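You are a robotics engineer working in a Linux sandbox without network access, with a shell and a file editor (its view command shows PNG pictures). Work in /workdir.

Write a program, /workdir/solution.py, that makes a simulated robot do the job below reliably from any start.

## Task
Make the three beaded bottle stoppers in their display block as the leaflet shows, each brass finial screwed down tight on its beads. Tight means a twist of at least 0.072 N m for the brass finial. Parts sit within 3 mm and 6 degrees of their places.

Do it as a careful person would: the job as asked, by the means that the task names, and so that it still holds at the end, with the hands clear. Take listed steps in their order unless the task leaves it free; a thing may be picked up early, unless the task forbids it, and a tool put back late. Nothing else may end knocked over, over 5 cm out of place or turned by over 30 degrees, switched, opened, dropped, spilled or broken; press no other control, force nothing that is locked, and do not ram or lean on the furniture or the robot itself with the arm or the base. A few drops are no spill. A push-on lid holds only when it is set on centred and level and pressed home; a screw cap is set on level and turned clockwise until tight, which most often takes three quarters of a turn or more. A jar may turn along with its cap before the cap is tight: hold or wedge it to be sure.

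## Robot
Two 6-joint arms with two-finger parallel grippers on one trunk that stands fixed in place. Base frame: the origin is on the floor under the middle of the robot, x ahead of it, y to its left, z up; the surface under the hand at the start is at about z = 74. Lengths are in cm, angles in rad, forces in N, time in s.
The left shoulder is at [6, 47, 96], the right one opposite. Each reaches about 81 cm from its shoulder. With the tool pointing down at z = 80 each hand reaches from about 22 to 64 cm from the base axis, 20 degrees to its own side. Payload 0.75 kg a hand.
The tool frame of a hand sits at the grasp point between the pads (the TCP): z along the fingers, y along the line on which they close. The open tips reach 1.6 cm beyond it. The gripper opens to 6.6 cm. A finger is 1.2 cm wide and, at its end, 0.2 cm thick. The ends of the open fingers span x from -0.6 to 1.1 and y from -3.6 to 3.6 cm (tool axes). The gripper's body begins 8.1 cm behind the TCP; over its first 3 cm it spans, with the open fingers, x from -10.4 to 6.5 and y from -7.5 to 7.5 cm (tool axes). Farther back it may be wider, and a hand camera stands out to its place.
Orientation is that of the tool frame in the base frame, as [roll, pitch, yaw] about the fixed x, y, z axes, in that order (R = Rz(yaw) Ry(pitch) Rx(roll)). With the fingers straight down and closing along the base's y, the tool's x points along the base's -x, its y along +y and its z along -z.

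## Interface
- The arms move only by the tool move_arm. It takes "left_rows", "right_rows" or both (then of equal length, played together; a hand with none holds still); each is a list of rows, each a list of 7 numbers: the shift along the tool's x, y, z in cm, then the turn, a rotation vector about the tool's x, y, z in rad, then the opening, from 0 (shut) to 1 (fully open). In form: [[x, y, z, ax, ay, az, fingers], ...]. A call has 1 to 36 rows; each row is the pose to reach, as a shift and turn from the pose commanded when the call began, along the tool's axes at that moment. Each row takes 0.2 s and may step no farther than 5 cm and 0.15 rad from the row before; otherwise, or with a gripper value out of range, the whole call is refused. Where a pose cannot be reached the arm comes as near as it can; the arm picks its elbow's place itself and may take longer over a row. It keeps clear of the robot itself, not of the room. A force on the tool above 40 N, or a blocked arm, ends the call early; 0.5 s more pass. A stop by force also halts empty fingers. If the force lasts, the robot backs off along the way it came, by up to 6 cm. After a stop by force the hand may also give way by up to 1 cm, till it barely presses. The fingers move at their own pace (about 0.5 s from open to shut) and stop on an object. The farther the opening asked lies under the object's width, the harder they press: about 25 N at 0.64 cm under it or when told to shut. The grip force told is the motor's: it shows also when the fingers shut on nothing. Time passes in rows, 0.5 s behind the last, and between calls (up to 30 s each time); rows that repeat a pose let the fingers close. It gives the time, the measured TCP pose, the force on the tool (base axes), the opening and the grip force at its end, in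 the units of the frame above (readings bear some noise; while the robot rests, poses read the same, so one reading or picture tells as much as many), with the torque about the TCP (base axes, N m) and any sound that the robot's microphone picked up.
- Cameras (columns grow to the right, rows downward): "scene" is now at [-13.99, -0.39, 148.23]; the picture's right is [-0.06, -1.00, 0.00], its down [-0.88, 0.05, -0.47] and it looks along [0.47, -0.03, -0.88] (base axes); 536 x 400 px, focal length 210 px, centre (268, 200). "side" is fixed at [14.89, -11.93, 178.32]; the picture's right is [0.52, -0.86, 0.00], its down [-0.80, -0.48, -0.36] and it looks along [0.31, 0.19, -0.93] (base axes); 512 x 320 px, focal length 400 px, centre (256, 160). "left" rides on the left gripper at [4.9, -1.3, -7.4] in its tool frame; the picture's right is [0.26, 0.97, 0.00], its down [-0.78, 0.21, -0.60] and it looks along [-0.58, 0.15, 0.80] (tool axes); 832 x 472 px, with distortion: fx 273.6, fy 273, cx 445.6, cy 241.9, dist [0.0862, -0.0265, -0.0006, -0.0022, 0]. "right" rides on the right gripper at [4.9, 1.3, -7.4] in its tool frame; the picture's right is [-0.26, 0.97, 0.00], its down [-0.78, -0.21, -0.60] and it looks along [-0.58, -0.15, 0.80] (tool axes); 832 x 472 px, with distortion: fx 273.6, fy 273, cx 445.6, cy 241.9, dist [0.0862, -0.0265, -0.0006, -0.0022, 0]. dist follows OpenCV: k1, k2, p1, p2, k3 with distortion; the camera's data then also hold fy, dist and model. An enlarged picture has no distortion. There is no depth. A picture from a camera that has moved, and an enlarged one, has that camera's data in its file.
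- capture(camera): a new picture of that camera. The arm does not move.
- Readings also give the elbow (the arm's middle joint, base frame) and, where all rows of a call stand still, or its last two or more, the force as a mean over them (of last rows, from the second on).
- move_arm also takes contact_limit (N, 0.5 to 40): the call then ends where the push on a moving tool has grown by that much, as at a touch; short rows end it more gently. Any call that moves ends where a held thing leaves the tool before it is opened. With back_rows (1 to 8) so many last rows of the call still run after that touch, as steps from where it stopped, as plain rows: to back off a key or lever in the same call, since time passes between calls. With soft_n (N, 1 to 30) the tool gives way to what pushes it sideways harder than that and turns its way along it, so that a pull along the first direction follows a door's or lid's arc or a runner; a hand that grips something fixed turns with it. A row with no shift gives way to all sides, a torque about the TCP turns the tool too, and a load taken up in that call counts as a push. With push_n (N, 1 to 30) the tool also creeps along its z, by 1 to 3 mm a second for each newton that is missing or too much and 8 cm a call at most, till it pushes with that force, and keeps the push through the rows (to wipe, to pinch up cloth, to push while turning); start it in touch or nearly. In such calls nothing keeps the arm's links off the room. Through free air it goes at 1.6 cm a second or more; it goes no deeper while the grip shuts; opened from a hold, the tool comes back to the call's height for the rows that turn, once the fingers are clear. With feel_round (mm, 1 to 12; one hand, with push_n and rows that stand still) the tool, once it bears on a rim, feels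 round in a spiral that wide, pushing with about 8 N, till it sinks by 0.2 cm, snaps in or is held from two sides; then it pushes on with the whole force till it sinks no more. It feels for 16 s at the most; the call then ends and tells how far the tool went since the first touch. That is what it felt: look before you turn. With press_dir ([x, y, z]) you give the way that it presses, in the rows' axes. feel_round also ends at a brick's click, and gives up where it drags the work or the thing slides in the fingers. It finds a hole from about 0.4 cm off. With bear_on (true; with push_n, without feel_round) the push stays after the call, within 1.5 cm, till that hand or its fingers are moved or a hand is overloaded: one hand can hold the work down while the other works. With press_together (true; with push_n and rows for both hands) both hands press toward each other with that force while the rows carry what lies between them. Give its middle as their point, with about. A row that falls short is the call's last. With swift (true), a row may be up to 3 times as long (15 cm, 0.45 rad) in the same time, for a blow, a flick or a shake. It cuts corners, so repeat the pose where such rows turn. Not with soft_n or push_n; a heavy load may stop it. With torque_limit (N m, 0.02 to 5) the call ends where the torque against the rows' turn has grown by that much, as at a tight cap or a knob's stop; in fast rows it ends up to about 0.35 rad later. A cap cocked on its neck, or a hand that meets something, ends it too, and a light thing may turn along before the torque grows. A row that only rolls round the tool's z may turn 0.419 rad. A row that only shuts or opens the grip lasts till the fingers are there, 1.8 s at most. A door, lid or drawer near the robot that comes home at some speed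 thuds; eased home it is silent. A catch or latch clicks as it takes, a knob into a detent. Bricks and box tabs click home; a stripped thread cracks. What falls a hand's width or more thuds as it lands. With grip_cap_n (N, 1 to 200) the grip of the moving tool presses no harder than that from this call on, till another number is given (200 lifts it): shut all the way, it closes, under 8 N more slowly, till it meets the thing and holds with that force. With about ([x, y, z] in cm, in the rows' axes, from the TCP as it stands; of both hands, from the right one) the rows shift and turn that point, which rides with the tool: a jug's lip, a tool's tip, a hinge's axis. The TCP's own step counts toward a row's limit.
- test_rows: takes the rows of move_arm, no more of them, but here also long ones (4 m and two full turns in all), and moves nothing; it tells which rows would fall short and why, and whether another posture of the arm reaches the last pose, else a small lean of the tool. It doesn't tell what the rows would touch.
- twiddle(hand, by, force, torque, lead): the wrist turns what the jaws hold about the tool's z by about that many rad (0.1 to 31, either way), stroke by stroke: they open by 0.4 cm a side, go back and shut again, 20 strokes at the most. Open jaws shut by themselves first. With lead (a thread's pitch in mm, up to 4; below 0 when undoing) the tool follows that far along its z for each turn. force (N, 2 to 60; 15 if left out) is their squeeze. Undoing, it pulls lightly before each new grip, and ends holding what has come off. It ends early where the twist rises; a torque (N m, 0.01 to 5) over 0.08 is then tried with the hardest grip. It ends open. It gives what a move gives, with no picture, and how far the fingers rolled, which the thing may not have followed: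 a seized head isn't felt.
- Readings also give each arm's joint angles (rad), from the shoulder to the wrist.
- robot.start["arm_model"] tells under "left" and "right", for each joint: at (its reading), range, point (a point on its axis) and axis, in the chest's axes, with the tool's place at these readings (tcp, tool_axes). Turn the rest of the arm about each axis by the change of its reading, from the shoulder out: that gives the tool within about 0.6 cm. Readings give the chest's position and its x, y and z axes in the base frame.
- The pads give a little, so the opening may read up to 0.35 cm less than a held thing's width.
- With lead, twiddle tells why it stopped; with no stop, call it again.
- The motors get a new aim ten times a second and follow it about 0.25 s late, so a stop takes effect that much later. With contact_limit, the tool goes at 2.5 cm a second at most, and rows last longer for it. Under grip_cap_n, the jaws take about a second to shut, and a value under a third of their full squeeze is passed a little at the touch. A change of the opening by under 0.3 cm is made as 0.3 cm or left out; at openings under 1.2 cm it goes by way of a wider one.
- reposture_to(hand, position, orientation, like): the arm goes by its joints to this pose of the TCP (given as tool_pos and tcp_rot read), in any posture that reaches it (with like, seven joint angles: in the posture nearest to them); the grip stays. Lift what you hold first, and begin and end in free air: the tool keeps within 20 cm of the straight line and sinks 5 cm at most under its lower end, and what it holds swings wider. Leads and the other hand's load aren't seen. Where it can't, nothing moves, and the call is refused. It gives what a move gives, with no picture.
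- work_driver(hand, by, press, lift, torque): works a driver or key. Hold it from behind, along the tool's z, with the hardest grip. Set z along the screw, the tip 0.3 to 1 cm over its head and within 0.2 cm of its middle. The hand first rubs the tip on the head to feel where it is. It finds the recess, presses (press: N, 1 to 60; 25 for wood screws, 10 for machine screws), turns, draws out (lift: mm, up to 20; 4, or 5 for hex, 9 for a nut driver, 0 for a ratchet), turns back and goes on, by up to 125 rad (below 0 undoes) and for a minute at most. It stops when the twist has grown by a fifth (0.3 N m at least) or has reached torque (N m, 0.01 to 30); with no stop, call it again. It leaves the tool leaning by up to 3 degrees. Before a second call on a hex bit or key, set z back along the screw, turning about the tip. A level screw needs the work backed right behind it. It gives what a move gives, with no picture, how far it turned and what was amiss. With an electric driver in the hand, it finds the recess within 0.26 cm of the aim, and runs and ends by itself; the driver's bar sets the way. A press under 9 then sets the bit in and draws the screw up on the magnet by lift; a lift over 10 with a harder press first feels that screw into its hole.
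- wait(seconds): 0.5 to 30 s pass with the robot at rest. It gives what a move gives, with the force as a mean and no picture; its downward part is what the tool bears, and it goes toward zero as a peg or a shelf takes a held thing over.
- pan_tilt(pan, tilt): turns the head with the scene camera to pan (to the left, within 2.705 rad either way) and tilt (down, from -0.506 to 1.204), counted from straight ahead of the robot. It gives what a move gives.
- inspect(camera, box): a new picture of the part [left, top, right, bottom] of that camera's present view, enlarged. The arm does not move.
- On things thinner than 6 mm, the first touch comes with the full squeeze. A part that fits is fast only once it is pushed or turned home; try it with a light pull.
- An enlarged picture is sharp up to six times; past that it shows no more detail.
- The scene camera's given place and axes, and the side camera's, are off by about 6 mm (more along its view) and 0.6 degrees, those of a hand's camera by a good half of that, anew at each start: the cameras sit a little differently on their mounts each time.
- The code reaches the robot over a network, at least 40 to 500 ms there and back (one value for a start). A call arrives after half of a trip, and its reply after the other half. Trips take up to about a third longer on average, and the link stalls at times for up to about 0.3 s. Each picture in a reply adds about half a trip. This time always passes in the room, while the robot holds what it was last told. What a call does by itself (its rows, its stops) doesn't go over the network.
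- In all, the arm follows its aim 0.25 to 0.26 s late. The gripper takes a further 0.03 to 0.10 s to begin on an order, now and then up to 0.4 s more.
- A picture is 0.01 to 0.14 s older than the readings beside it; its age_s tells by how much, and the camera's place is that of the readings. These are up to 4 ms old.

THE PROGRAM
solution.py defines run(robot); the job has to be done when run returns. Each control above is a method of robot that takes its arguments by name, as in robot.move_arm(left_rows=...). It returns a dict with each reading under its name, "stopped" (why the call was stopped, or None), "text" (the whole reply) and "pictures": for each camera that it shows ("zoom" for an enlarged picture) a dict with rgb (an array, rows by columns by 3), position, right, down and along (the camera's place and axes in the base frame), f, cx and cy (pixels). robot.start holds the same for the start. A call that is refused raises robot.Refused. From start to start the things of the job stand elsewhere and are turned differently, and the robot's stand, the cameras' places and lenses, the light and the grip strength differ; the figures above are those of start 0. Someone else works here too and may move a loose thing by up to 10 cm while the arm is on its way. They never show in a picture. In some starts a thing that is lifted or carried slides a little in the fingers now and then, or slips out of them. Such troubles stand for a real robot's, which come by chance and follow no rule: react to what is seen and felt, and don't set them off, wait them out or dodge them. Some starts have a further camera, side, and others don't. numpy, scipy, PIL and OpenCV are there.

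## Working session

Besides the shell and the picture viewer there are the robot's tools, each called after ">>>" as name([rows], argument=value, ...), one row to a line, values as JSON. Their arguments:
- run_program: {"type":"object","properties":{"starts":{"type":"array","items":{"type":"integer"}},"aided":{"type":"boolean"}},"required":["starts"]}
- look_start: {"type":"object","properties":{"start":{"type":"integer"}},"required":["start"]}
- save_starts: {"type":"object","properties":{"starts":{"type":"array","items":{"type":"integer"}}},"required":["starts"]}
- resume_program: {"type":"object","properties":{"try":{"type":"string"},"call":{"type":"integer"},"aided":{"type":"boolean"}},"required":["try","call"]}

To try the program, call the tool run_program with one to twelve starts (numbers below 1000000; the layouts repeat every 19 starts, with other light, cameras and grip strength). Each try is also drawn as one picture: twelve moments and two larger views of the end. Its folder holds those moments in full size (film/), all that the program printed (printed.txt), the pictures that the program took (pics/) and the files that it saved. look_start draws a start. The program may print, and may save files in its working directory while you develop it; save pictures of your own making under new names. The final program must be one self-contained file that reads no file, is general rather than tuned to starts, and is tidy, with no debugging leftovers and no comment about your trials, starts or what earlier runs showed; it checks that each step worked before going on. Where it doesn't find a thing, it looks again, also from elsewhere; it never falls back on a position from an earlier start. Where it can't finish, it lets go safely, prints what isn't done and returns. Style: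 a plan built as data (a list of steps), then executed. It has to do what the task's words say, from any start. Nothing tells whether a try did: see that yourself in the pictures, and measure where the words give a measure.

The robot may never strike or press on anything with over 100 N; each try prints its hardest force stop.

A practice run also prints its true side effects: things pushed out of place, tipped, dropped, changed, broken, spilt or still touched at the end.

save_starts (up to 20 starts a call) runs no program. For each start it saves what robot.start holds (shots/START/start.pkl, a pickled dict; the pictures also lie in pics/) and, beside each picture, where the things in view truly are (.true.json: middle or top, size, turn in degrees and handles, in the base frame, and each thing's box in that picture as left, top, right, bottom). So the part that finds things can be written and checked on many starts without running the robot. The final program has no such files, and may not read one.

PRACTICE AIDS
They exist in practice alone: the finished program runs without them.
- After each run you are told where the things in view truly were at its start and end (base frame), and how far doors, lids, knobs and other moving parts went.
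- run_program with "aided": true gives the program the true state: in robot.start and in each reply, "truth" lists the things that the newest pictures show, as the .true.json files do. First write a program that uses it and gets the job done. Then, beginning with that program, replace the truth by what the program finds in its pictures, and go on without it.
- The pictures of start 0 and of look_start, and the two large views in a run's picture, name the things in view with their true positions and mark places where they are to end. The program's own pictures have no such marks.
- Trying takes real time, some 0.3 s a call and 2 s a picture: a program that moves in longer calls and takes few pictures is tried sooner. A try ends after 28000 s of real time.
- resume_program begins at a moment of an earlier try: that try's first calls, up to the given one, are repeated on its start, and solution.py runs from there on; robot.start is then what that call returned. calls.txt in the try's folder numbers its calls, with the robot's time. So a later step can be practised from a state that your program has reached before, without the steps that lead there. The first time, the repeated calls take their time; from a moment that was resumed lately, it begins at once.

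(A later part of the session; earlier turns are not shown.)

```bash
cd /workdir/src; cat c_shapes.py d_fit.py
```

```text
# -------------------------------------------------------------------- shapes

def lathe(profile, sides=32):
    """Corners of a body turned about z from a list of (radius, height)."""
    return np.array([radius * level(turn) + height * UP
                     for radius, height in profile for turn in np.arange(sides) * 2 * np.pi / sides])


def arc(radius, middle, first, last, steps):
    """Profile of a ball between two latitudes."""
    return [(radius * np.cos(a), middle + radius * np.sin(a)) for a in np.linspace(first, last, steps)]


def corners_of(*spans):
    return np.array(list(itertools.product(*spans)), float)


def circle(radius, centre, facing=None):
    """Edge samples of a circle on a face, or round a wall when no facing is given."""
    return np.array([[centre + radius * out, np.cross(UP, out) * radius * np.pi / 16] + 2 * [
        out if facing is None else facing] for out in lathe([(1, 0)])])


class Body:
    """A convex body: the planes of its faces, and edge samples as (point, run, normal, other normal)."""

    def __init__(self, corners, pitch=0.16):
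        hull, edges = ConvexHull(corners), []
        for face, neighbours in enumerate(hull.neighbors):
            for k, other in enumerate(neighbours):
                normals = hull.equations[[face, other], :3]
                if other > face and normals[0] @ normals[1] < 0.9999:
                    start, end = corners[np.delete(hull.simplices[face], k)]
                    count = int(np.ceil(norm(end - start) / pitch))
                    run = (end - start) / count
                    edges += [[start + run * (n + 0.5), run, *normals] for n in range(count)]
        self.corners, self.edges = corners, np.array(edges)
        self.planes = np.unique(hull.equations.round(4), axis=0)
        self.middle, self.half = (corners.max(0) + corners.min(0)) / 2, np.ptp(corners, axis=0) / 2
        self.radius = norm(corners - self.middle).max()
        widest = norm((corners - self.middle)[:, :2]).max()
        self.rounding = widest if widest < 1.2 * self.half[:2].min() else 0

    def hides(self, eye, points, swell):
        """Which of the points lie behind the body, once that is grown by the swell."""
        rays = points - eye
        near = norm(np.cross(unit(rays), self.middle - eye)) < self.radius + swell
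        rates = rays[near] @ self.planes[:, :3].T
        times = (swell - self.planes @ np.r_[eye, 1]) / np.where(rates == 0, 1e-9, rates)
        near[near] = np.where(rates < 0, times, 0).max(1, initial=0) < np.where(rates < 0, 1, times).min(1, initial=1)
        return near


class Shape:
    """A thing made of convex bodies, with the lines that show on it.

    A part also has the attitudes in which it rests, the height of its seat over the block, and its grip:
    the width, the height on the part, and how far beyond the TCP that height is held.
    """

    def __init__(self, name, bodies, lines=(), padding=0.2, attitudes=(), seat=0.0, width=0.0, hold=0.0, depth=0.95,
                 reversible=True):
        self.name, self.bodies, self.padding, self.attitudes, self.seat = name, bodies, padding, attitudes, seat
        self.width, self.hold, self.depth, self.reversible = width, hold, depth, reversible
        self.edges = np.concatenate([body.edges for body in bodies] + list(lines))
        fold = np.sum(self.edges[:, 2] * self.edges[:, 3], axis=1)
        self.sharp = (fold < np.cos(32 * DEG)) | (fold > 0.99999)
        self.corners = np.concatenate([body.corners for body in bodies])
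        self.bottom, self.top = self.corners[:, 2].min(), self.corners[:, 2].max()
        self.radius = norm(self.corners).max()
        self.balls = np.array([(0, 0, body.middle[2] + z * max(body.half[2] - body.half[0], 0), body.half[0])
                               for body in bodies for z in (-1, 0, 1)])

    def standing(self, place, axes, ground):
        """The pose in which it rests on the ground with those axes."""
        return Pose(np.r_[place[:2], ground - (self.corners @ axes[2]).min()], axes)


def bore(radius):
    return [circle(radius, 0.9 * end * UP, end * UP) for end in (-1, 1)]


def rounded_box(half, radius):
    corner = np.unique(abs(lathe(arc(radius, 0, 0, np.pi / 2, 4), 12)).round(6), axis=0)
    return np.concatenate([(corner + half - radius) * signs for signs in corners_of(*[(-1, 1)] * 3)])


def leaning(tilt, step, whole=360):
    """Axes whose z is tilted by so many degrees, toward headings a step apart."""
    return [about(2, heading * DEG) @ about(1, tilt * DEG) for heading in range(0, whole, step)]


CUBE = Shape("cube", [Body(rounded_box(np.array([0.925, 0.925, 0.895]), 0.1))], bore(0.29),
             attitudes=leaning(0, 15, 90) + leaning(90, 15, 180), seat=2.3, width=1.85)
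ROUND = Shape("round", [Body(lathe(arc(1.146, 0, -0.9, 0.9, 9)))], bore(0.345),
              attitudes=leaning(0, 360) + leaning(55, 24) + leaning(75, 24) + leaning(90, 20, 180), seat=4.1, width=2.3)
BARREL = Shape("barrel", [Body(lathe([(0.755, 0.9 * end), (0.865, 0.785 * end), (0.865, 0.54 * end), (0.81, 0.45 * end)]))
                          for end in (-1, 1)] + [Body(lathe([(0.81, -0.45), (0.865, -0.36), (0.865, 0.36), (0.81, 0.45)]))],
               bore(0.34), attitudes=leaning(0, 360) + leaning(90, 18, 180), seat=5.9, width=1.73)
FINIAL = Shape("finial", [Body(lathe([(0.81, -0.85), (0.81, 0.15)] + [(r, 0.15 + 0.77 * z) for r, z in arc(0.795, 0, 0.2, 1.45, 6)]))],
               [circle(0.81, 0.15 * UP)], attitudes=leaning(0, 360) + leaning(90, 18) + leaning(180, 360), seat=7.65, width=1.6, depth=1.08, reversible=False)
STEM = Shape("stem", [Body(lathe([(1.5, -1.9), (1.5, -0.7)], 6)), Body(lathe([(0.19, -0.7), (0.19, 5.33)], 16)),
                      Body(lathe([(0.55, -5.34), (0.81, -4.94), (0.88, -1.9)]))]
             + [Body(lathe([(0.94, z - 0.14), (0.94, z + 0.14)])) for z in (-3.0, -3.7, -4.4)],
             attitudes=leaning(88, 12), seat=2.1, width=3.0, hold=-1.35, depth=0.7, reversible=False)
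COLLAR, ROD = Shape("collar", STEM.bodies[:1]), Shape("rod", STEM.bodies[1:2])
HOLES = np.outer([7, 0, -7], EY)
BLOCK = Shape("block", [Body(corners_of((-3.16, 3.16), (-10.98, 10.98), (-3.55, 0)), 0.4),
                        Body(corners_of((-3.95, 3.95), (-11.5, 11.5), (-4.2, -3.55)), 0.4)],
              [circle(1.025, hole, UP) for hole in HOLES])
BOARD = Shape("board", [Body(corners_of((-16, 16), (-40, 40), (-1.2, -0.2)), 1.0),
                        Body(corners_of((-15.6, 15.6), (-39.6, 39.6), (-0.2, 0)), 1.0)], padding=0)
TABLE = Shape("table", [Body(corners_of((-45, 45), (-150, 150), (-9, 0)), 99)], padding=0)
LEAFLET = Shape("leaflet", [Body(corners_of((0, 0.2), (-21, 21), (0.25, 30.25)), 1.0)], padding=0.4)
REST = Shape("rest", [Body(corners_of((0, 1.3), (-1.2, 1.2), (-4.6, 3.2)), 9)], padding=0)
FINGERS = [Shape("finger", [
    Body(np.r_[corners_of((-0.3, 0.7), (0, 0.2 * side), (1.6,)), corners_of((-2.8, 2.0), (0, 2.7 * side), (-4.8,))], 9),
    Body(np.r_[corners_of((0, 2.75), (0, 2.9 * side), (-6, -4.2)), corners_of((-2, 2.3), (0, 2.9 * side), (-8,))], 9)])
    for side in (-1, 1)]


def fingers_of(tool, opening):
    return [(finger, tool @ Pose(EY * side * opening / 2)) for finger, side in zip(FINGERS, (-1, 1))]


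def hidden(points, camera, things, swell):
    """Which of the points any of the things hides from a camera at that pose."""
    behind = np.zeros(len(points), bool)
    for shape, pose in things:
        eye, local = pose.local(camera.p), pose.local(points)
        for body in shape.bodies:
            behind |= body.hides(eye, local, swell)
    return behind


def outline(things, view, screens=(), count=120):
    """Evenly spread samples of the things' edges that show: points, pixels and normals in the picture."""
    edges = []
    for shape, pose in things:
        ahead = np.einsum("nsj,nj->ns", shape.edges[:, 2:], unit(pose.local(view.pose.p) - shape.edges[:, 0]))
        rim = ahead.prod(1) < 0
        edge = shape.edges[rim | (shape.sharp & (ahead.min(1) > 0.1))]
        edges.append(np.stack([pose.place(edge[:, 0]), edge[:, 1] @ pose.R.T], 1))
    points, runs = np.concatenate(edges).transpose(1, 0, 2)
    runs = view.project(points + runs / 2) - view.project(points - runs / 2)
    lengths = np.cumsum(norm(runs) * view.shows(points, 3))
    picks = np.searchsorted(lengths, (np.arange(count) + 0.5) / count * lengths[-1])
    picks = picks[view.shows(points[picks], 3)]
    picks = picks[~hidden(points[picks], view.pose, things, -0.02)]
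    picks = picks[~hidden(points[picks], view.pose, screens, 0.08)]
    return points[picks], view.project(points[picks]), unit(runs[picks, ::-1] * [1, -1])


# ------------------------------------------------------------- model fitting

BEARINGS = 8


def spread(turn, shift, axes=np.eye(3)):
    """How far a pose may be off: turns about and shifts along those axes, one column for each."""
    return np.kron(np.eye(2), axes) * np.r_[np.ones(3) * turn, np.ones(3) * shift]


def moved(pivot, step):
    """The motion that turns about the pivot and shifts it."""
    return Pose(pivot).nudged(step) @ Pose(-pivot)


def flow(view, points, pivot, modes):
    """How the points' pixels move with each mode."""
    motion = np.cross(modes[:3].T[:, None], points - pivot) + modes[3:].T[:, None]
    return (view.project(points + 0.01 * motion) - view.project(points)) * 100


class Patch:
    """The edges in a part of a picture, at a scale where the given length spans about a pixel."""

    def __init__(self, view, centre, radius, grain, screens):
        self.view, scale = view, view.scale_at(centre)
        self.screens = [thing for thing in view.screens + screens if hidden(centre[None], view.pose, [thing], radius)[0]]
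        self.zoom = min(1.5, 1 / (grain * scale))
        self.corner = np.clip(view.project(centre) - 1.5 * radius * scale, 0, view.size - 8).astype(int)
        end = np.clip(view.project(centre) + 1.5 * radius * scale, self.corner + 8, view.size).astype(int)
        image = np.sqrt(view.rgb[self.corner[1]:end[1], self.corner[0]:end[0]] + np.float32(10))
        image = cv2.resize(image, None, fx=self.zoom, fy=self.zoom,
                           interpolation=cv2.INTER_AREA if self.zoom < 1 else cv2.INTER_CUBIC)
        image = cv2.GaussianBlur(image, (0, 0), 0.6 * max(1, self.zoom))
        self.slopes = np.concatenate([cv2.Scharr(image, -1, *way, scale=1 / 32) for way in ((1, 0), (0, 1))], axis=2)
        self.faint = 0.05 + 1.5 * np.percentile(norm(self.slopes), 25)
        self.maps = {}

    def local(self, pixels):
        return (pixels - self.corner + 0.5) * self.zoom - 0.5

    def crests(self, pixels, normals, reach):
        """Along each normal: offsets, and the strength of the edges that cross it there."""
        offsets = np.arange(-reach - 1, reach + 1.1, 0.5)
        spots = (self.local(pixels)[:, None] + offsets[:, None] * normals[:, None]).astype(np.float32)
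        slopes = np.stack([cv2.remap(np.ascontiguousarray(half), spots, None, cv2.INTER_LINEAR)
                           for half in np.split(self.slopes, 2, axis=2)], -1)
        across = norm(np.einsum("nscj,nj->nsc", slopes, normals))
        along = norm(np.einsum("nscj,nj->nsc", slopes, normals[:, ::-1] * [1, -1]))
        before, here, after = across[:, :-2], across[:, 1:-1], across[:, 2:]
        crest = (here > before) & (here >= after)
        fine = np.where(crest, (after - before) / np.maximum(4 * here - 2 * before - 2 * after, 1e-6), 0)
        strength = np.maximum(here - along[:, 1:-1], 0) ** 2 * crest
        return offsets[1:-1] + 0.5 * fine, strength / (strength + self.faint ** 2)

    def nearness(self, reach):
        """For each bearing of a normal: how near each pixel lies to a strong edge of that bearing."""
        if reach not in self.maps:
            rows, columns = np.indices(self.slopes.shape[:2], np.float32)
            maps = []
            for bearing in np.arange(BEARINGS) * np.pi / BEARINGS:
                c, s = np.float32([np.cos(bearing), np.sin(bearing)])
                across = norm(c * self.slopes[..., :3] + s * self.slopes[..., 3:])
                along = norm(s * self.slopes[..., :3] - c * self.slopes[..., 3:])
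                beside = [cv2.remap(across, columns + way * c, rows + way * s, cv2.INTER_LINEAR) for way in (-1, 1)]
                strength = np.maximum(across - 1.5 * along, 0) ** 2 * (across >= np.maximum(*beside))
                strength /= strength + np.float32(2 * self.faint) ** 2
                grown = cv2.dilate(strength, cv2.getStructuringElement(cv2.MORPH_ELLIPSE, (2 * reach + 1,) * 2))
                maps.append(cv2.GaussianBlur(grown, (0, 0), 0.7 * reach))
            self.maps[reach] = np.array(maps)
        return self.maps[reach]


@dataclass
class Fit:
    motion: Pose
    score: float


def search(things, pivot, modes, patches, rounds=((2, 1200), (2, 400), (1, 400), (1, 300))):
    """A random search over the modes for the state in which the things' outlines meet most edges."""
    random, count = np.random.default_rng(0), modes.shape[1]
    state, root = np.zeros(count), 1.2 * np.eye(count)
    for reach, tries in rounds:
        motion, steps = moved(pivot, modes @ state), random.normal(size=(tries, count)) @ root
        steps[0] = 0
        scores, total = np.zeros(tries), 1
        for patch in patches:
            points, pixels, normals = outline([(shape, motion @ pose) for shape, pose in things], patch.view, patch.screens, 60)
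            flows = flow(patch.view, points, motion.place(pivot), modes) * patch.zoom
            maps = patch.nearness(reach)
            spots = np.rint(patch.local(pixels) + np.tensordot(steps, flows, 1)).astype(int)
            spots = np.clip(spots, 0, np.array(maps.shape[:0:-1]) - 1)
            bearings = np.rint(heading_of(normals.T) / np.pi * BEARINGS).astype(int) % BEARINGS
            scores += maps[bearings, spots[..., 1], spots[..., 0]].sum(1)
            total += len(points)
        best = np.argsort(0.004 * norm(state + steps) ** 2 - scores / total)[:16]
        scatter = steps[best] - steps[best[0]]
        state, root = state + steps[best[0]], np.linalg.cholesky(scatter.T @ scatter / 24 + 1e-3 * np.eye(count)).T
    return state, scores[best[0]] / total


def polish(things, pivot, modes, patches, state, reaches):
    """Least squares on the edges next to the outlines. Gives the state and the share of outline that is met."""
    for reach in reaches:
        motion = moved(pivot, modes @ state)
        normal, pull, met, total = np.eye(len(state)), -state, 0.0, 10.0
        for patch in patches:
            points, pixels, normals = outline([(shape, motion @ pose) for shape, pose in things], patch.view, patch.screens)
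            if len(points):
                offsets, strength = patch.crests(pixels, normals, np.ceil(2 * reach))
                weights = strength * np.exp(-0.5 * (offsets / reach) ** 2)
                rows, best = np.arange(len(points)), weights.argmax(1)
                weight, miss = weights[rows, best], offsets[rows, best]
                rates = np.einsum("mnj,nj->nm", flow(patch.view, points, motion.place(pivot), modes), normals) * patch.zoom
                normal += rates.T * weight @ rates / reach ** 2
                pull += rates.T * weight @ miss / reach ** 2
                met, total = met + weight.sum(), total + len(points)
        state = state + np.linalg.solve(normal, pull)
    return state, met / total


class Looker:
    """Fits models to the pictures of one place."""

    def __init__(self, views, centre, radius, screens=(), grains=(0.1, 0.04)):
        self.views = [view for view in views if view.pose.local(centre)[2] > 3]
        self.coarse, self.fine = ([Patch(view, centre, radius, grain, list(screens)) for view in self.views]
                                  for grain in grains)

    def glance(self, shape, pose, slack):
        """Roughly how well the shape fits when it is only shifted."""
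        modes = spread(0, slack)[:, 3:5]
        return search([(shape, pose)], pose.p, modes, self.coarse, ((1, 600),))[1]

    def fit(self, things, pivot, modes):
        """The better of the fits next to the given place and next to the result of a search."""
        modes, found = modes[:, norm(modes.T) > 0], []
        for state in (np.zeros(modes.shape[1]), search(things, pivot, modes, self.coarse)[0]):
            state, _ = polish(things, pivot, modes, self.coarse, state, (1.5, 1.0))
            found.append(polish(things, pivot, modes, self.fine, state, (2.0, 1.4, 1.0, 1.0)))
        state, score = max(found, key=lambda one: one[1] - 0.01 * one[0] @ one[0])
        return Fit(moved(pivot, modes @ state), score)
```

```bash
cd /workdir/src; cat e_room.py f_cell.py
```

```text
# ---------------------------------------------------------------- collisions

def finger_balls():
    """Balls (x, y, z, radius) that fill the finger on the tool's +y side."""
    balls = []
    for z in (1.48, 1.1, 0.7, 0.2, -0.5, -1.4, -2.5, -3.8, -5.2, -6.8):
        share = min((1.6 - z) / 6.3, 1)
        radius = 0.1 + 1.35 * share
        balls += [(x, radius, z, radius)
                  for x in np.linspace(-0.3 - 2.9 * share + radius, 0.7 + 2.3 * share - radius, 4)]
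    return np.array(balls)


FINGER_BALLS = finger_balls()
HAND_BALLS = np.array([(x, y, -9.0, 1.9) for x in (-1.2, 1.2) for y in np.linspace(-6.4, 6.4, 7)]
                      + [(x, y, z, 1.7) for x, z in ((5.2, -8.4), (3.4, -9.6)) for y in (-1.3, 1.3)]
                      + [(x, y, z, 2.5) for x, z in ((-4.5, -12.5), (-7.4, -12.0), (-9.7, -11.9)) for y in (-1.5, 1.5)]
                      + [(0, 0, z, 4.2) for z in (-13, -16.5, -20)])


class Obstacles:
    """Things as prisms with rounded sides, and the balls of an arm that stands by."""

    def __init__(self, things, balls):
        prisms = [(pose.place(body.middle), pose.R, body.half - [body.rounding, body.rounding, 0], body.rounding,
                   shape.padding) for shape, pose in things for body in shape.bodies]
        prisms += [(ball[:3], np.eye(3), np.zeros(3), 0, ball[3] + 1.5) for ball in balls]
        self.middles, self.axes, self.halves, self.roundings, self.paddings = map(np.array, zip(*prisms))
        self.halves = np.maximum(self.halves, 0)

    def distances(self, points, which=slice(None)):
        over = abs((points - self.middles[which, None]) @ self.axes[which]) - self.halves[which, None]
        beside = (np.hypot(np.maximum(over[..., 0], 0), np.maximum(over[..., 1], 0))
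                  + np.minimum(np.maximum(over[..., 0], over[..., 1]), 0) - self.roundings[which, None])
        return (np.hypot(np.maximum(beside, 0), np.maximum(over[..., 2], 0))
                + np.minimum(np.maximum(beside, over[..., 2]), 0) - self.paddings[which, None])

    def gaps(self, balls, enough=2.5):
        """The free room round each of these balls, up to enough."""
        anchors = balls[::12, :3]
        spans = norm(balls[:, None, :3] - anchors)
        near = self.distances(anchors).min(1) < np.max(spans.min(1) + balls[:, 3]) + enough
        return np.minimum(self.distances(balls[:, :3], near).min(0, initial=np.inf) - balls[:, 3], enough)


# ---------------------------------------------------------------------- arms

class Arm:
    """An arm and its hand, driven in true joint angles."""

    STRIDE = np.array([3.0, 0.11, 0.16])

    def __init__(self, robot, hand, readings):
        self.robot, self.hand, self.readings = robot, hand, readings
        self.side = 1 if hand == "left" else -1
        self.kinematics = Kinematics(robot.start["arm_model"][hand], np.array(robot.start["chest position"]))
        self.lens = View(robot.start["pictures"][hand], hand)
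        self.mount = self.told.inverse() @ self.lens.told
        self.aimed, self.target, self.width = self.told, self.joints, FULL_OPEN
        self.trim, self.load, self.shunned = np.zeros(6), None, []

    def reading(self, name):
        return self.readings[f"{self.hand}_{name}"]

    @property
    def told(self):
        return Pose(np.array(self.reading("tool_pos")), Rotation.from_euler("xyz", self.reading("tcp_rot")).as_matrix())

    @property
    def read_joints(self):
        """The joint readings, made finer by those of the tool."""
        rough = self.kinematics.joints_of(self.reading("joint angles"))
        fine = self.kinematics.solve(self.told, rough, -1.0)
        return rough if fine is None or norm(fine - rough) > 0.2 else fine

    @property
    def joints(self):
        return self.read_joints + self.kinematics.bend(self.read_joints)

    @property
    def pose(self):
        return self.kinematics.tool(self.joints)

    @property
    def opening(self):
        return self.reading("opening")

    def call(self, name, **arguments):
        try:
            reply = getattr(self.robot, name)(**arguments)
        except self.robot.Refused as refusal:
            raise Trouble(f"{name} was refused: {refusal}") from None
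        self.readings.update({key: value for key, value in reply.items() if key != "pictures"})
        return reply

    def balls(self, q, opening, load=None):
        """Balls that hold the arm at these joint angles, with a part (shape, pose in the hand) if given."""
        elbow, wrist, tool = self.kinematics.links(q)
        finger = FINGER_BALLS + [0, opening / 2, 0, 0]
        hand = [finger, finger * [1, -1, 1, 1], HAND_BALLS]
        if load:
            hand.append(np.c_[load[1].place(load[0].balls[:, :3]), load[0].balls[:, 3]])
        hand = np.concatenate(hand)
        links = np.r_[np.linspace(wrist, elbow, 7)[1:], np.linspace(elbow, self.kinematics.shoulder, 5)[1:]]
        return np.r_[np.c_[tool.place(hand[:, :3]), hand[:, 3]], np.c_[links, np.full(len(links), 4.5)]]

    def solve(self, pose, near=None):
        q = self.kinematics.solve(pose, self.target if near is None else near, 0.0)
        if q is None:
            raise Trouble(f"the {self.hand} hand can't reach {pose.p.round(1)}")
        return q

    def sweep(self, start, end):
        """Joint angles along a straight line in the joints, a row apart."""
        dense = np.linspace(start, end, 25)
        tools = self.kinematics.tool(dense)
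        turns = norm(np.diff(tools.R, axis=0).reshape(-1, 9)) / np.sqrt(2)
        steps = np.c_[norm(np.diff(tools.p, axis=0)), turns, abs(np.diff(dense, axis=0)).max(1)]
        rows = np.r_[0, np.cumsum((steps / self.STRIDE).max(1) + 1e-9)]
        marks = np.linspace(0, rows[-1], int(rows[-1]) + 2)[1:]
        return [start + (end - start) * share for share in np.interp(marks, rows, np.linspace(0, 1, 25))]

    def trace(self, poses):
        """Joint angles that follow these poses from the present target on."""
        path = [self.target]
        for pose in poses:
            q = self.solve(pose, path[-1])
            if abs(q - path[-1]).max() > 1.2:
                raise Trouble(f"the {self.hand} wrist would flip")
            path.append(q)
        return path[1:]

    def follow(self, path, free=True):
        """Play joint angles as rows. In free air, what is left of the way teaches the trim."""
        last, aims = self.read_joints, []
        for q in path:
            q = self.kinematics.reading_for(q)
            aims.append(self.kinematics.tool(q + self.kinematics.lead(q, q - last) + self.trim))
            last = q
        self.play(aims + aims[-1:])
        self.target = path[-1]
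        if free and abs(last - self.read_joints).max() < 0.1:
            self.trim = np.clip(self.trim + 0.35 * (last - self.read_joints), -0.04, 0.04)

    def play(self, aims):
        poses = [self.aimed]
        for pose in aims:
            gap = poses[-1].gap_to(pose)
            count = int(max(norm(gap[:3]) / 0.145, norm(gap[3:]) / 4.8)) + 1
            poses += [poses[-1].toward(pose, (n + 1) / count) for n in range(count)]
        for first in range(1, len(poses), 20):
            batch = poses[first:first + 20]
            rows = [np.r_[self.aimed.local(pose.p), spin_of(self.aimed.R.T @ pose.R), self.width / FULL_OPEN].tolist()
                    for pose in batch]
            stopped = self.call("move_arm", **{f"{self.hand}_rows": rows}, **EXTRA)["stopped"]
            self.aimed = batch[-1]
            if stopped:
                self.aimed, self.target = self.told, self.joints
                raise Trouble(f"the {self.hand} arm stopped: {stopped}")

    def reposture(self, q):
        """Let the robot go to these joint angles by itself, which also sets its aim afresh."""
        reading = self.kinematics.reading_for(q)
        pose, like = self.kinematics.tool(reading), np.insert(reading * self.kinematics.signs, 2, 0)
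        stopped = self.call("reposture_to", hand=self.hand, position=pose.p.tolist(), like=like.tolist(),
                            orientation=Rotation.from_matrix(pose.R).as_euler("xyz").tolist())["stopped"]
        self.aimed, self.target = (self.told, self.joints) if stopped else (pose, q)

    def line(self, *stations, pace=1.0, free=True):
        """Go straight through these poses, so many cm a row."""
        poses = [self.kinematics.tool(self.target)]
        for station in stations:
            gap = poses[-1].gap_to(station)
            count = int(max(norm(gap[:3]) / 0.1, norm(gap[3:]) / pace)) + 1
            poses += [poses[-1].toward(station, (n + 1) / count) for n in range(count)]
        self.follow(self.trace(poses[1:]), free)

    def settle(self, pose, point=np.zeros(3), tries=3):
        """Go on until the readings put that point of the tool where the pose has it, or nearly."""
        for _ in range(tries):
            if norm((self.pose.place(point) - pose.place(point)) * [1, 1, 0.7]) < 0.11:
                return
            self.line(pose)
        if norm(self.pose.place(point) - pose.place(point)) > 0.7:
            self.shunned.append(self.target)
            raise Trouble(f"the {self.hand} hand does not get to its place")

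    def grip(self, width):
        self.width = min(width, FULL_OPEN)
        self.play([self.aimed])

    def camera_at(self, q):
        reading = self.kinematics.reading_for(q)
        return self.kinematics.true_camera(reading, self.kinematics.tool(reading) @ self.mount)

    def look(self, points=None):
        """A picture from the hand's camera, enlarged to the given points."""
        if points is None:
            view = View(self.call("capture", camera=self.hand)["pictures"][self.hand], self.hand)
        else:
            self.lens.pose, size = self.camera_at(self.joints), self.lens.size
            pixels = self.lens.project(points)
            half = size * np.clip(np.max(np.ptp(pixels, axis=0) / size), 1 / 6, 1) / 2
            middle = np.clip((pixels.min(0) + pixels.max(0)) / 2, half, size - half)
            box = np.rint(np.r_[middle - half, middle + half]).astype(int).tolist()
            view = View(self.call("inspect", camera=self.hand, box=box)["pictures"]["zoom"], self.hand)
        view.joints = self.read_joints
        view.pose = self.kinematics.true_camera(view.joints, view.told)
        view.fingers = fingers_of(view.pose.inverse() @ self.pose, self.opening)
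        return view
EXTRA = {}  #DEV


# ---------------------------------------------------------------- work place

TRAVEL_GAP = 2.0
PARKING = np.array([32, 41, 103])
EASY_JOINTS = np.array([0, 0, 1.4, 0, 1.5, 0])
TRUNK = Shape("trunk", [Body(corners_of((-20, 2), (-20, 20), (0, 160)), 999)], padding=0)
DECK = Shape("deck", [Body(corners_of((-20, 18.5), (-61, 61), (0, 82.6)), 999)], padding=1.3)
UNEXPLORED = Shape("unexplored", [Body(corners_of((0, 99), (-99, 99), (0, 83)), 999)])


@dataclass(eq=False)
class Part:
    shape: Shape
    colour: str
    pose: Pose = None
    hole: int = None
    last_seen: np.ndarray = None

    def __str__(self):
        return f"{self.colour} {self.shape.name}"

    def lose(self):
        if self.pose is not None:
            self.last_seen, self.pose, self.hole = self.pose.p, None, None


class Cell:
    """Both arms and what is known of the table, with the ways between its things."""

    def __init__(self, robot, parts):
        readings = {key: value for key, value in robot.start.items() if key != "pictures"}
        self.arms = [Arm(robot, hand, readings) for hand in HANDS]
        self.parts, self.block, self.board, self.leaflet = parts, None, None, None
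        self.fixtures = [(UNEXPLORED, Pose(np.zeros(3)))]
        self.table = Pose(np.array([60, 0, TABLE_HEIGHT]))

    def other(self, arm):
        return self.arms[arm is self.arms[0]]

    def ground(self, places):
        """Height of the surface at these places."""
        height = self.table.p[2]
        for shape, pose in ((BOARD, self.board), (BLOCK, self.block)):
            offsets = (np.asarray(places)[..., :2] - pose.p[:2]) @ pose.R[:2, :2]
            height = np.where(np.all(abs(offsets) < shape.bodies[0].half[:2] + 0.3, axis=-1), pose.p[2], height)
        return height

    def things(self, without=()):
        known = [(TABLE, self.table), (BOARD, self.board), (BLOCK, self.block), (LEAFLET, self.leaflet)]
        known += [(part.shape, part.pose) for part in self.parts if part not in without]
        return [(shape, pose) for shape, pose in known if pose is not None] + self.fixtures

    def screens(self, without=()):
        """The things that can hide a part from a camera."""
        return [(shape, pose) for shape, pose in self.things(without) if shape not in (TABLE, BOARD, LEAFLET, REST)]

    def seat(self, shape, hole):
        return self.block.place(HOLES[hole] + shape.seat * UP)

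    def stack(self, hole):
        """The parts in a hole, from the bottom up."""
        return sorted((part for part in self.parts if part.hole == hole), key=lambda part: part.shape.seat)

    def mouth(self, hole, shape):
        """Where a part meets its hole or its rod."""
        return self.block.place(HOLES[hole] + (shape is not STEM) * (STEM.seat + STEM.top) * UP)

    def laid(self, shape, pose):
        """How a part comes to rest that is let go just over the board."""
        return shape.standing(pose.p, rested(shape, pose, 0.45).R, self.board.p[2])

    def obstacles(self, arm, without=(), parked=False, extra=()):
        """All that this arm must keep off, with the other arm where it is or where it parks."""
        other = self.other(arm)
        balls = other.balls(self.parking(other) if parked else other.target, FULL_OPEN)
        robot = [(shape, Pose(np.zeros(3))) for shape in (TRUNK, DECK)]
        return Obstacles(self.things(without) + robot + list(extra), balls[4::2])

    def station(self, arm, x, y, z, heading, lean):
        """Joint angles for a place that is given for the left hand, in cm and degrees."""
        pose = Pose(np.array([x, arm.side * y, z], float), aim(arm.side * heading * DEG, lean * DEG))
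        return arm.solve(pose, EASY_JOINTS)

    def parking(self, arm):
        """Joint angles at which a hand waits out of the way, with the block in view in front of its fingers."""
        place = PARKING * [1, arm.side, 1]
        line = (self.table if self.block is None else self.block).p + 5 * UP - place
        return arm.solve(Pose(place, aim(heading_of(line), angle_between(line, -UP) - 10 * DEG)), EASY_JOINTS)

    def route(self, arm, goal, opening):
        """The shortest of some sweeps to the goal that stay clear, directly or over higher places.

        Near an end that is in a tight place the gap may be small, but it should grow with the distance.
        """
        obstacles, kinematics = self.obstacles(arm), arm.kinematics

        def gap(q):
            return obstacles.gaps(arm.balls(q, opening, arm.load)).min()

        def exits(q):
            tool = kinematics.tool(q)
            shifts = [4 * UP, 8 * UP, 14 * UP, -2.5 * tool.axis, 5 * UP - 2.5 * tool.axis]
            ways = [kinematics.solve(tool.shifted(shift), q) for shift in shifts]
            ways += [q - [0, angle, 0, 0, 0, 0] for angle in (0.12, 0.25, 0.45)]
            return [q] + [way for way in ways if way is not None and abs(way - q).max() < 1]

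        def clear(i, j, growth):
            if (i, j, growth) not in known:
                path = np.array([stops[i]] + arm.sweep(stops[i], stops[j]))
                known[i, j, growth] = all(
                    gap(q) >= min(TRAVEL_GAP, *(free - 0.1 + growth * norm(kinematics.tool(q).p - place) for place, free in ends))
                    for q in np.r_[path[1:], (path[1:] + path[:-1]) / 2])
            return known[i, j, growth]

        ends, known = [(kinematics.tool(q).p, gap(q)) for q in (arm.target, goal)], {}
        outs, ins = exits(arm.target), exits(goal)
        stops = outs + ins + [self.parking(arm)]
        ways = [list(dict.fromkeys([0, i, *home, j, len(outs)])) for home in ([], [len(stops) - 1])
                for i in range(len(outs)) for j in range(len(outs), len(outs) + len(ins))]
        ways = sorted(([*zip(way, way[1:])] for way in ways), key=lambda legs: sum(norm(stops[i] - stops[j]) + 0.1 for i, j in legs))
        for growth, legs in itertools.product((0.15, 0.05, 0.0), ways):
            if all(clear(i, j, growth) for i, j in legs):
                return [q for i, j in legs for q in arm.sweep(stops[i], stops[j])]
        raise Trouble(f"no clear way for the {arm.hand} arm")

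    def travel(self, arm, goal, width=None):
        """Go to the goal once the other arm is parked. The jaws take the given width on the way."""
        self.park(self.other(arm))
        self.go(arm, goal, arm.width if width is None else width)

    def go(self, arm, goal, width):
        path = self.route(arm, goal, max(arm.opening, width))
        arm.width = width
        arm.follow(path)
        if abs(arm.joints - goal).max() > 0.5:
            arm.target = arm.joints
            arm.shunned.append(goal)
            arm.reposture(goal)

    def park(self, arm):
        home = self.parking(arm)
        if abs(arm.target - home).max() > 0.1:
            self.go(arm, home, FULL_OPEN)

    def draw_back(self):
        """Open the hands that are at work and draw them back along their fingers."""
        for arm in self.arms:
            if self.obstacles(arm).gaps(arm.balls(arm.joints, arm.opening)).min() < 1.0:
                arm.load = None
                arm.grip(max(arm.opening + 0.8, arm.width))
                arm.line(arm.pose.shifted(-3.0 * arm.pose.axis))
```

```bash
cd /workdir/src; cat g_sight.py h_planner.py
```

```text
# ------------------------------------------------------------ finding things

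COLOURS = {"blue": (0.17, 0.26, 0.57), "brass": (0.46, 0.38, 0.16), "pink": (0.42, 0.24, 0.34),
           "purple": (0.30, 0.20, 0.50), "teal": (0.14, 0.425, 0.43), "white": (0.325, 0.34, 0.34),
           "yellow": (0.44, 0.41, 0.14)}
MESH = 0.25
GRID = np.stack(np.meshgrid(np.arange(18, 74, MESH), np.arange(-70, 74, MESH), indexing="ij"), -1)


def plan_view(views, heights, screens=()):
    """The views laid onto a surface over the grid: its colours, and their contrast to their surroundings."""
    surface = np.dstack([GRID, np.broadcast_to(heights, GRID.shape[:2])])
    rough = surface[2::4, 2::4]
    points, colours, contrast, total = rough.reshape(-1, 3), 0, 0, 1e-3
    for view in views:
        back = view.pose.p - points
        weight = np.clip((55 - norm(back)) / 30, 0, 1) * np.clip((unit(back)[:, 2] - 0.35) / 0.4, 0, 1)
        weight *= view.shows(points, 4) & ~hidden(points, view.pose, view.screens + list(screens), 0.25)
        weight = cv2.erode(weight.reshape(rough.shape[:2]).astype(np.float32), np.ones((3, 3)))
        weight = cv2.resize(weight, GRID.shape[1::-1])[..., None]
        image = cv2.remap(cv2.GaussianBlur(view.rgb, (0, 0), 0.8), view.project(surface).astype(np.float32),
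                          None, cv2.INTER_LINEAR)
        contrast += weight * np.log((image + 15.0) / (cv2.medianBlur(image, 25) + 15.0))
        colours, total = colours + weight * image, total + weight
    return colours / total, contrast / (total + 0.3)


def box_sum(plan, depth, width):
    return cv2.boxFilter(plan, -1, (int(width / MESH) | 1, int(depth / MESH) | 1), normalize=False,
                         borderType=cv2.BORDER_CONSTANT)


def peaks(plan, count, spacing):
    """Grid indices of a plan's highest peaks."""
    tops = np.argwhere((plan > 0) & (plan == cv2.dilate(plan, np.ones((2 * int(spacing / MESH) + 1,) * 2))))
    return sorted(map(tuple, tops), key=lambda at: -plan[at])[:count]


def slid(plan, heading, distance):
    return np.roll(plan, np.rint(level(heading)[:2] * distance / MESH).astype(int), (0, 1))


def standing_out(plan, blur, distance):
    """How much each place differs from those at a distance, in the direction in which it differs least."""
    soft = np.atleast_3d(cv2.GaussianBlur(plan, (0, 0), blur / MESH))
    return np.min([norm(soft - (slid(soft, heading, distance) + slid(soft, heading, -distance)) / 2)
                   for heading in np.arange(8) * np.pi / 8], axis=0)


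def best_views(views, place, screens, count):
    clear = [view for view in views
             if view.shows(place, 15) and not hidden(place[None], view.pose, view.screens + screens, 0.4)[0]]
    return sorted(clear, key=lambda view: norm(view.pose.p - place))[:count]


def colour_misses(views, place):
    """How far the colour that the views show at a place lies from each of the parts' colours."""
    shares = []
    for view in views:
        pixels = view.project(place) + lathe([(0.3, 0), (0.5, 0), (0.65, 0)], 12)[:, :2] * view.scale_at(place)
        columns, rows = np.clip(np.rint(pixels), 0, view.size - 1).astype(int).T
        samples = view.rgb[rows, columns] + 1.0
        shares += list(samples / samples.sum(1, keepdims=True))
    return {name: norm(np.median(shares, axis=0) - share) for name, share in COLOURS.items()}


def colours_at(views, place):
    misses = colour_misses(views, place)
    return [name for name, miss in misses.items() if miss < min(0.1, min(misses.values()) + 0.045)]


def rested(shape, pose, within):
    """The pose stood up or laid level if it is within that angle of it, and with its y axis level."""
    axes = pose.R @ about(0, np.pi) if shape.reversible and pose.axis[2] < 0 else pose.R
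    tilt = angle_between(axes[:, 2], UP)
    square = np.round(tilt / (np.pi / 2)) * np.pi / 2
    tilt = square if abs(tilt - square) < within and shape is not STEM else tilt
    heading = heading_of(axes[:, 2]) if 0 < tilt < np.pi else heading_of(axes[:, 0]) * (shape in (CUBE, STEM))
    return Pose(pose.p, about(2, heading) @ about(1, tilt))


def recognise(looker, shape, guesses, slack, tries):
    """Score and pose of the best fit of a resting shape, from the likeliest of the guesses. Most things stand."""
    def standing(pose):
        return pose.axis[2] > 0.9

    guesses, fits = sorted(guesses, key=lambda guess: -looker.glance(shape, guess, slack)), []
    for guess in list(filter(standing, guesses))[:2] + list(itertools.filterfalse(standing, guesses))[:tries]:
        tilt = 0.1 if shape in (ROUND, STEM) and not standing(guess) else 0.02
        fit = looker.fit([(shape, guess)], guess.p, spread([tilt, tilt, 0.15], [slack, slack, 0.15]))
        pose = rested(shape, fit.motion @ guess, 0.15)
        doubt = 0.08 * (shape is not STEM and not standing(guess)) + 0.5 * max(abs(pose.p[2] - guess.p[2]) - 0.3, 0)
        fits.append((fit.score - doubt, pose))
    return max(fits, key=lambda fit: fit[0])


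def find_large(views, shape, guesses, modes):
    """The pose of the block, the board or the leaflet that fits best."""
    fits = [(0, None)]
    for guess in guesses:
        middle = guess.place(shape.bodies[0].middle)
        looker = Looker(best_views(views, middle, [], 8), middle, shape.radius, grains=(0.4, 0.1))
        fit = looker.fit([(shape, guess)], middle, modes)
        fits.append((fit.score, fit.motion @ guess))
    score, pose = max(fits, key=lambda fit: fit[0])
    note(shape.name, [round(s, 2) for s, p in fits])  #DEV
    if score < 0.35:
        raise Trouble(f"the {shape.name} is not to be seen")
    return pose


def find_block(views):
    colours, _ = plan_view(views, TABLE_HEIGHT + 5.4)
    wood = np.clip(np.log((colours[..., 0] + 5) / (colours[..., 1] + 5)), 0, 0.3)
    tops = peaks(2 * box_sum(wood, 6.3, 22) - box_sum(wood, 10, 26), 3, 5)
    guesses = [Pose(np.r_[GRID[at], TABLE_HEIGHT + 5.4]) for at in tops]
    return find_large(views, BLOCK, guesses, spread([0, 0, 0.05], [1.2, 0.8, 0.3]))


def find_board(views, height):
    _, contrast = plan_view(views, height)
    rim = np.clip(contrast[..., 0] - contrast[..., 2], 0, 0.1)
    tops = peaks(box_sum(rim, 32.5, 80.5) - box_sum(rim, 30.5, 78.5), 2, 5)
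    guesses = [Pose(np.r_[GRID[at], height]) for at in tops]
    return find_large(views, BOARD, guesses, spread([0, 0, 0.02], [0.8, 0.8, 0]))


def find_leaflet(views, points, block, table):
    """The leaflet is the plane of features that rises behind the block."""
    points = points[(points[:, 2] > table + 4) & (abs(points[:, 0] - block.p[0] - 26) < 19)]
    terms, kept = np.c_[np.ones(len(points)), points[:, 1], points[:, 2] - table], np.ones(len(points), bool)
    for tolerance in (8, 4, 2, 1, 0.5):
        foot, skew, slope = plane = np.linalg.lstsq(terms[kept], points[kept, 0], rcond=None)[0]
        kept = abs(terms @ plane - points[:, 0]) < tolerance
    if kept.sum() < 20:
        raise Trouble("the leaflet is not to be seen")
    card = Pose(np.array([foot, 0, table]), about(2, -np.arctan(skew)) @ about(1, np.arctan(slope / np.hypot(1, skew))))
    middle = np.percentile(card.local(points[kept])[:, 1], [1, 99]).mean()
    return find_large(views, LEAFLET, [card @ Pose(middle * EY)], spread(0, [0.1, 2.0, 0.3], card.R))


def read_leaflet(views, leaflet, parts):
    """For each hole, the beads that the leaflet draws in it, from the bottom up."""
    rows = []
    for shape, height in ((CUBE, 12.25), (ROUND, 15.5), (BARREL, 18.9)):
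        beads = [part for part in parts if part.shape is shape]
        spots = leaflet.place([(0, y, height) for y in (13.55, 4.45, -4.7)])
        misses = [colour_misses(best_views(views, spot, [], 9), spot) for spot in spots]
        note(shape.name, [{k: round(m[k], 2) for k in [b.colour for b in beads]} for m in misses])  #DEV
        rows.append([beads[k] for k in linear_sum_assignment([[m[b.colour] for b in beads] for m in misses])[1]])
    return list(zip(*rows))


def free_ground(cell):
    """Where on the grid an unseen part could lie: near the board, where nothing known stands."""
    spots = np.dstack([GRID, cell.ground(GRID) + 0.9])
    free = np.all(abs(cell.board.local(spots)[..., :2] - [3, 0]) < [23, 54], axis=-1)
    free &= (cell.leaflet.local(spots)[..., 0] < -1) | (abs(cell.leaflet.local(spots)[..., 1]) > 24)
    free[free] = Obstacles(cell.screens(), []).distances(spots[free]).min(0) > 0.5
    return free & np.all([norm(spots - hole) > 1.8 for hole in cell.block.place(HOLES)], axis=0)


def find_stems(cell, views, contrast):
    """Give the stems of unknown place the places of long, busy patches that fit their shape."""
    busy = cv2.GaussianBlur(np.minimum(standing_out(contrast.mean(2, keepdims=True), 0.25, 1.25), 0.15), (0, 0), 0.6 / MESH)
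    bars = np.array([np.min([slid(busy, heading, step) for step in (-2.4, -1.2, 0, 1.2, 2.4)], axis=0)
                     for heading in np.arange(12) * np.pi / 12])
    missing = [part for part in cell.parts if part.shape is STEM and part.pose is None]
    for _ in range(len(missing) + 6):
        tops = peaks(bars.max(0) * free_ground(cell), 1, 1) if missing else []
        for row, column in tops:
            place, screens = np.r_[GRID[row, column], cell.ground(GRID[row, column]) + 1.35], cell.screens()
            looker = Looker(best_views(views, place, screens, 4), place, 8, screens, grains=(0.2, 0.07))
            along = level(bars[:, row, column].argmax() * np.pi / 12)
            guesses = [Pose(place + axes[:, 2] * ahead, axes) for axes in STEM.attitudes
                       if abs(axes[:, 2] @ along) > 0.92 for ahead in (1, 2.5)]
            score, pose = recognise(looker, STEM, guesses, 0.6, 3)
            note("stem?", place, round(score, 2), pose.p, pose.axis)  #DEV
            bars[:, norm(GRID - place[:2]) < 1.5] = 0
            if score > 0.35:
                missing.pop().pose = pose


def find_small(cell, views, contrast):
    """Give the beads and finials of unknown place the places of spots that fit their colour and shape."""
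    missing = [part for part in cell.parts if part.shape is not STEM and part.pose is None]
    kinds, screens = {(part.shape, part.colour) for part in cell.parts if part.shape is not STEM}, cell.screens()
    light = contrast.mean(2, keepdims=True)
    shadeless = np.dstack([1.5 * (contrast - light), np.maximum(light, 0.3 * light)])
    plan, sightings = standing_out(shadeless, 0.5, 2.0) * free_ground(cell), []
    for at in peaks(plan, len(missing) + 6 if missing else 0, 1.5):
        place = np.r_[GRID[at], cell.ground(GRID[at]) + 0.9]
        near = best_views(views, place, screens, 4)
        colours = colours_at(near, place) if near else []
        if any(part.colour in colours for part in missing):
            looker, grounds = Looker(near, place, 2.2, screens), set(cell.ground(place + lathe([(0.8, 0)], 4)))
            fits = {shape: recognise(looker, shape, [shape.standing(place, axes, ground) for ground in grounds
                                                     for axes in shape.attitudes], 0.35, 2)
                    for shape in {shape for shape, colour in kinds if colour in colours}}
            best = max(score for score, _ in fits.values())
            sightings.append({(shape, colour): (score + 0.3 * min(plan[at], 0.4), pose) for colour in colours
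                              for shape, (score, pose) in fits.items() if score > max(0.3, best - 0.1)})
            note("spot?", place, round(plan[at], 2), colours, {s.name: round(float(f[0]), 2) for s, f in fits.items()})  #DEV
    offers = [[sighting.get((part.shape, part.colour), (0, None)) for sighting in sightings] for part in missing]
    if sightings:
        for i, j in zip(*linear_sum_assignment([[-score for score, _ in row] for row in offers])):
            missing[i].pose = offers[i][j][1]


def find_parts(cell, views):
    _, contrast = plan_view(views, cell.ground(GRID) + 0.9, [(BLOCK, cell.block)])
    find_stems(cell, views, contrast)
    find_small(cell, views, contrast)


# ------------------------------------------------------------ planning grips

LEANS = np.arange(-35, 51, 5) * DEG
HEADINGS = np.arange(-180, 180, 15) * DEG
STAND_OFF, LIFT, JAW_PLAY = 3.5, 3.0, 1.3
HOVER = 1.2


def hand_at(shape, pose, axes):
    """Where a tool with these axes holds a part at that pose."""
    return Pose(pose.place(shape.hold * UP) - axes @ [0.22, 0, shape.depth], axes)


def release_of(shape):
    """Height over its seat at which a part is let go."""
    return {STEM: 0.55, FINIAL: 0.45}.get(shape, 0.25)


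@dataclass
class Reach:
    """A hand with a part between its jaws. Its joints are those at the part, drawn back, and lifted.

    A snug reach, for a part in a tight place, holds it with the very tips and opens the jaws less.
    """
    arm: Arm
    lean: float
    tool: Pose
    part: Pose
    lift: float = LIFT
    cost: float = 0.0
    final: bool = False
    snug: bool = False
    joints: list = None

    @property
    def grip(self):
        return self.tool.inverse() @ self.part

    def opening(self, shape):
        return shape.width + JAW_PLAY - 0.4 * self.snug

    def is_near(self):
        """Whether the arm stands about where this reach begins."""
        return abs(self.joints[1] - self.arm.target).max() < 0.22

    def solve(self):
        """Whether the arm can do it. Stretched and twisted postures add to the cost, as do those that have failed."""
        kinematics = self.arm.kinematics
        poses = [self.tool, self.tool.shifted(-STAND_OFF * self.tool.axis), self.tool.raised(self.lift)]
        spare, self.joints = min(map(kinematics.spare, poses)), []
        for pose in poses if spare > 0.4 else []:
            q = kinematics.solve(pose, self.joints[0] if self.joints else EASY_JOINTS)
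            if q is not None and abs(q[4]) > 0.2 and all(abs(q - other).max() < 0.8 for other in self.joints):
                self.joints.append(q)
        if len(self.joints) < 3:
            return False
        roll, bend, twist = abs(self.joints[0][3:])
        self.cost += (0.25 * max(2.5 - spare, 0) + 0.08 * (roll + twist) + max(0.5 - bend, 0)
                      + 0.4 * abs(self.lean - 30 * DEG))
        self.cost += sum(4 * max(1 - abs(q - self.joints).max(1).min() / 0.7, 0) for q in self.arm.shunned)
        return True


def room_for(obstacles, arm, q, opening):
    """The arm's free room at these joints. The fingers may all but touch, the rest keeps off."""
    gaps = obstacles.gaps(arm.balls(q, opening))
    return min(gaps[:2 * len(FINGER_BALLS)].min() + 0.1, gaps[2 * len(FINGER_BALLS):].min() - 0.5)


class Planner:
    """Finds the cheapest row of picks and puts that brings a part to a hole, or just out of the way.

    Parts are put down in between to change hands, to turn them, or to stand them up.
    """

    def __init__(self, cell, part, hole, whim=0.0, extra=()):
        self.cell, self.part, self.shape, self.hole, self.whim = cell, part, part.shape, hole, whim
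        self.obstacles = {arm: cell.obstacles(arm, [part], True, extra) for arm in cell.arms}
        self.spots = self.free_spots()

    def free_spots(self):
        places = self.cell.board.place(corners_of(np.arange(-13, -3, 1.5), np.arange(-36, 37, 1.5), (0,)))
        rooms = Obstacles(self.cell.screens([self.part]) + self.cell.fixtures, []).distances(places + UP).min(0)
        places = places[rooms > self.shape.radius + 2.5]
        wishes = np.array([(34, y) for y in (0, -12, 12, -26, 26)])
        return places[np.unique(norm(places[:, None, :2] - wishes).argmin(0))] if len(places) else []

    def picks(self, pose, snug=False):
        turned = abs(pose.axis[2]) > 0.99 and self.shape is not CUBE
        turns = HEADINGS if turned else HEADINGS[::12 if self.shape is STEM else 6]
        for arm, turn, lean in itertools.product(self.cell.arms, turns, LEANS):
            tool = hand_at(self.shape, pose, aim(heading_of(pose.R[:, 1]) - np.pi / 2 + turn, lean))
            tool = tool.raised(snug * (1.45 - self.shape.depth))
            endwise = abs(tool.R[:, 1] @ pose.axis) > 0.3
            yield Reach(arm, lean, tool, pose, cost=0.4 * endwise + 2.5 * snug, snug=snug)

    def seat_headings(self):
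        """A cube goes on square to one of the collar's flats."""
        if self.shape is not CUBE:
            return HEADINGS
        return HEADINGS[::2] + heading_of(self.cell.stack(self.hole)[0].pose.R[:, 0]) % (30 * DEG)

    def puts(self, pick):
        shape, arm, grip = self.shape, pick.arm, pick.grip
        leans = {pick.lean: 0}
        for end in [grip, grip @ Pose(np.zeros(3), about(0, np.pi))][:1 + shape.reversible]:
            lean = np.arctan2(-end.axis[0], -end.axis[2])
            if abs(end.axis[1]) > 0.1 or not -36 * DEG < lean < 76 * DEG:
                continue
            if shape is not STEM and lean < 73 * DEG:
                leans[min(lean, LEANS[-1])] = 1.5 * max(lean - LEANS[-1], 0)
            if self.hole is not None and (shape is not FINIAL or 0 < lean < 45 * DEG):
                place = self.cell.seat(shape, self.hole) + release_of(shape) * UP
                lift = self.cell.mouth(self.hole, shape)[2] + HOVER - shape.bottom - place[2]
                for seat in (Pose(place, aim(heading, lean) @ end.R) for heading in self.seat_headings()):
                    yield Reach(arm, lean, seat @ end.inverse(), seat, lift, final=True)
        for (lean, risk), spot, heading in itertools.product(leans.items(), self.spots, HEADINGS):
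            rest = shape.standing(spot, aim(heading, lean) @ grip.R, spot[2] + 0.1)
            yield Reach(arm, lean, rest @ grip.inverse(), rest, cost=1.5 + risk, final=self.hole is None)

    def crowding(self, reach, picking):
        """The cost of tight room and of a poor view, or None where the arm would hit something."""
        arm, opening = reach.arm, reach.opening(self.shape)
        at, back, lifted = reach.joints
        ways = [at, (at + back) / 2, back, lifted, at + (lifted - at) * 0.8 / reach.lift]
        rooms = [room_for(self.obstacles[arm], arm, q, opening) for q in ways]
        unseen = picking and hidden(reach.part.p[None], arm.camera_at(back), self.cell.screens([self.part]), 0.2)[0]
        if min(rooms) < -0.4 * reach.snug or unseen:
            return None
        return 1.2 * max(0.8 - min(rooms[1:]), 0) + 3 * reach.snug * max(0.3 - rooms[0], 0)

    def can_pick(self):
        return any(self.crowding(reach, True) is not None for reach in filter(Reach.solve, self.picks(self.part.pose)))

    def outcome(self, way):
        """What a way leads to: a grip in a hand, or a pose on the board."""
        last = way[-1]
        if len(way) % 2:
            return last.arm, round(last.lean, 2), tuple(last.grip.axis.round(1))
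        pose = rested(self.shape, last.part, 0.45)
        return tuple(pose.p[:2].round()), tuple(pose.R.round(1).ravel())

    def next_reaches(self, way):
        if len(way) % 2:
            return self.puts(way[-1])
        if not way:
            return itertools.chain(self.picks(self.part.pose), self.picks(self.part.pose, snug=True))
        return self.picks(self.cell.laid(self.shape, way[-1].part))

    def best(self, begun=()):
        """Cost and reaches of the cheapest way. Room is only measured for the reaches that come up."""
        queue, order, seen = [(0.0, 0, list(begun), True)], itertools.count(1), set()
        while queue:
            cost, _, way, measured = heapq.heappop(queue)
            if way and not way[-1].final and self.outcome(way) in seen:
                continue
            if not measured:
                extra = self.crowding(way[-1], len(way) % 2)
                if extra is not None:
                    heapq.heappush(queue, (cost + extra, next(order), way, True))
            elif way and way[-1].final:
                return cost, way
            elif len(way) < 8:
                seen.add(self.outcome(way) if way else None)
                for reach in filter(Reach.solve, self.next_reaches(way)):
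                    extra = 0.0 if not way and reach.is_near() else 0.3 + self.whim * np.random.random()
                    heapq.heappush(queue, (cost + reach.cost + extra, next(order), way + [reach], False))
        return np.inf, None
```

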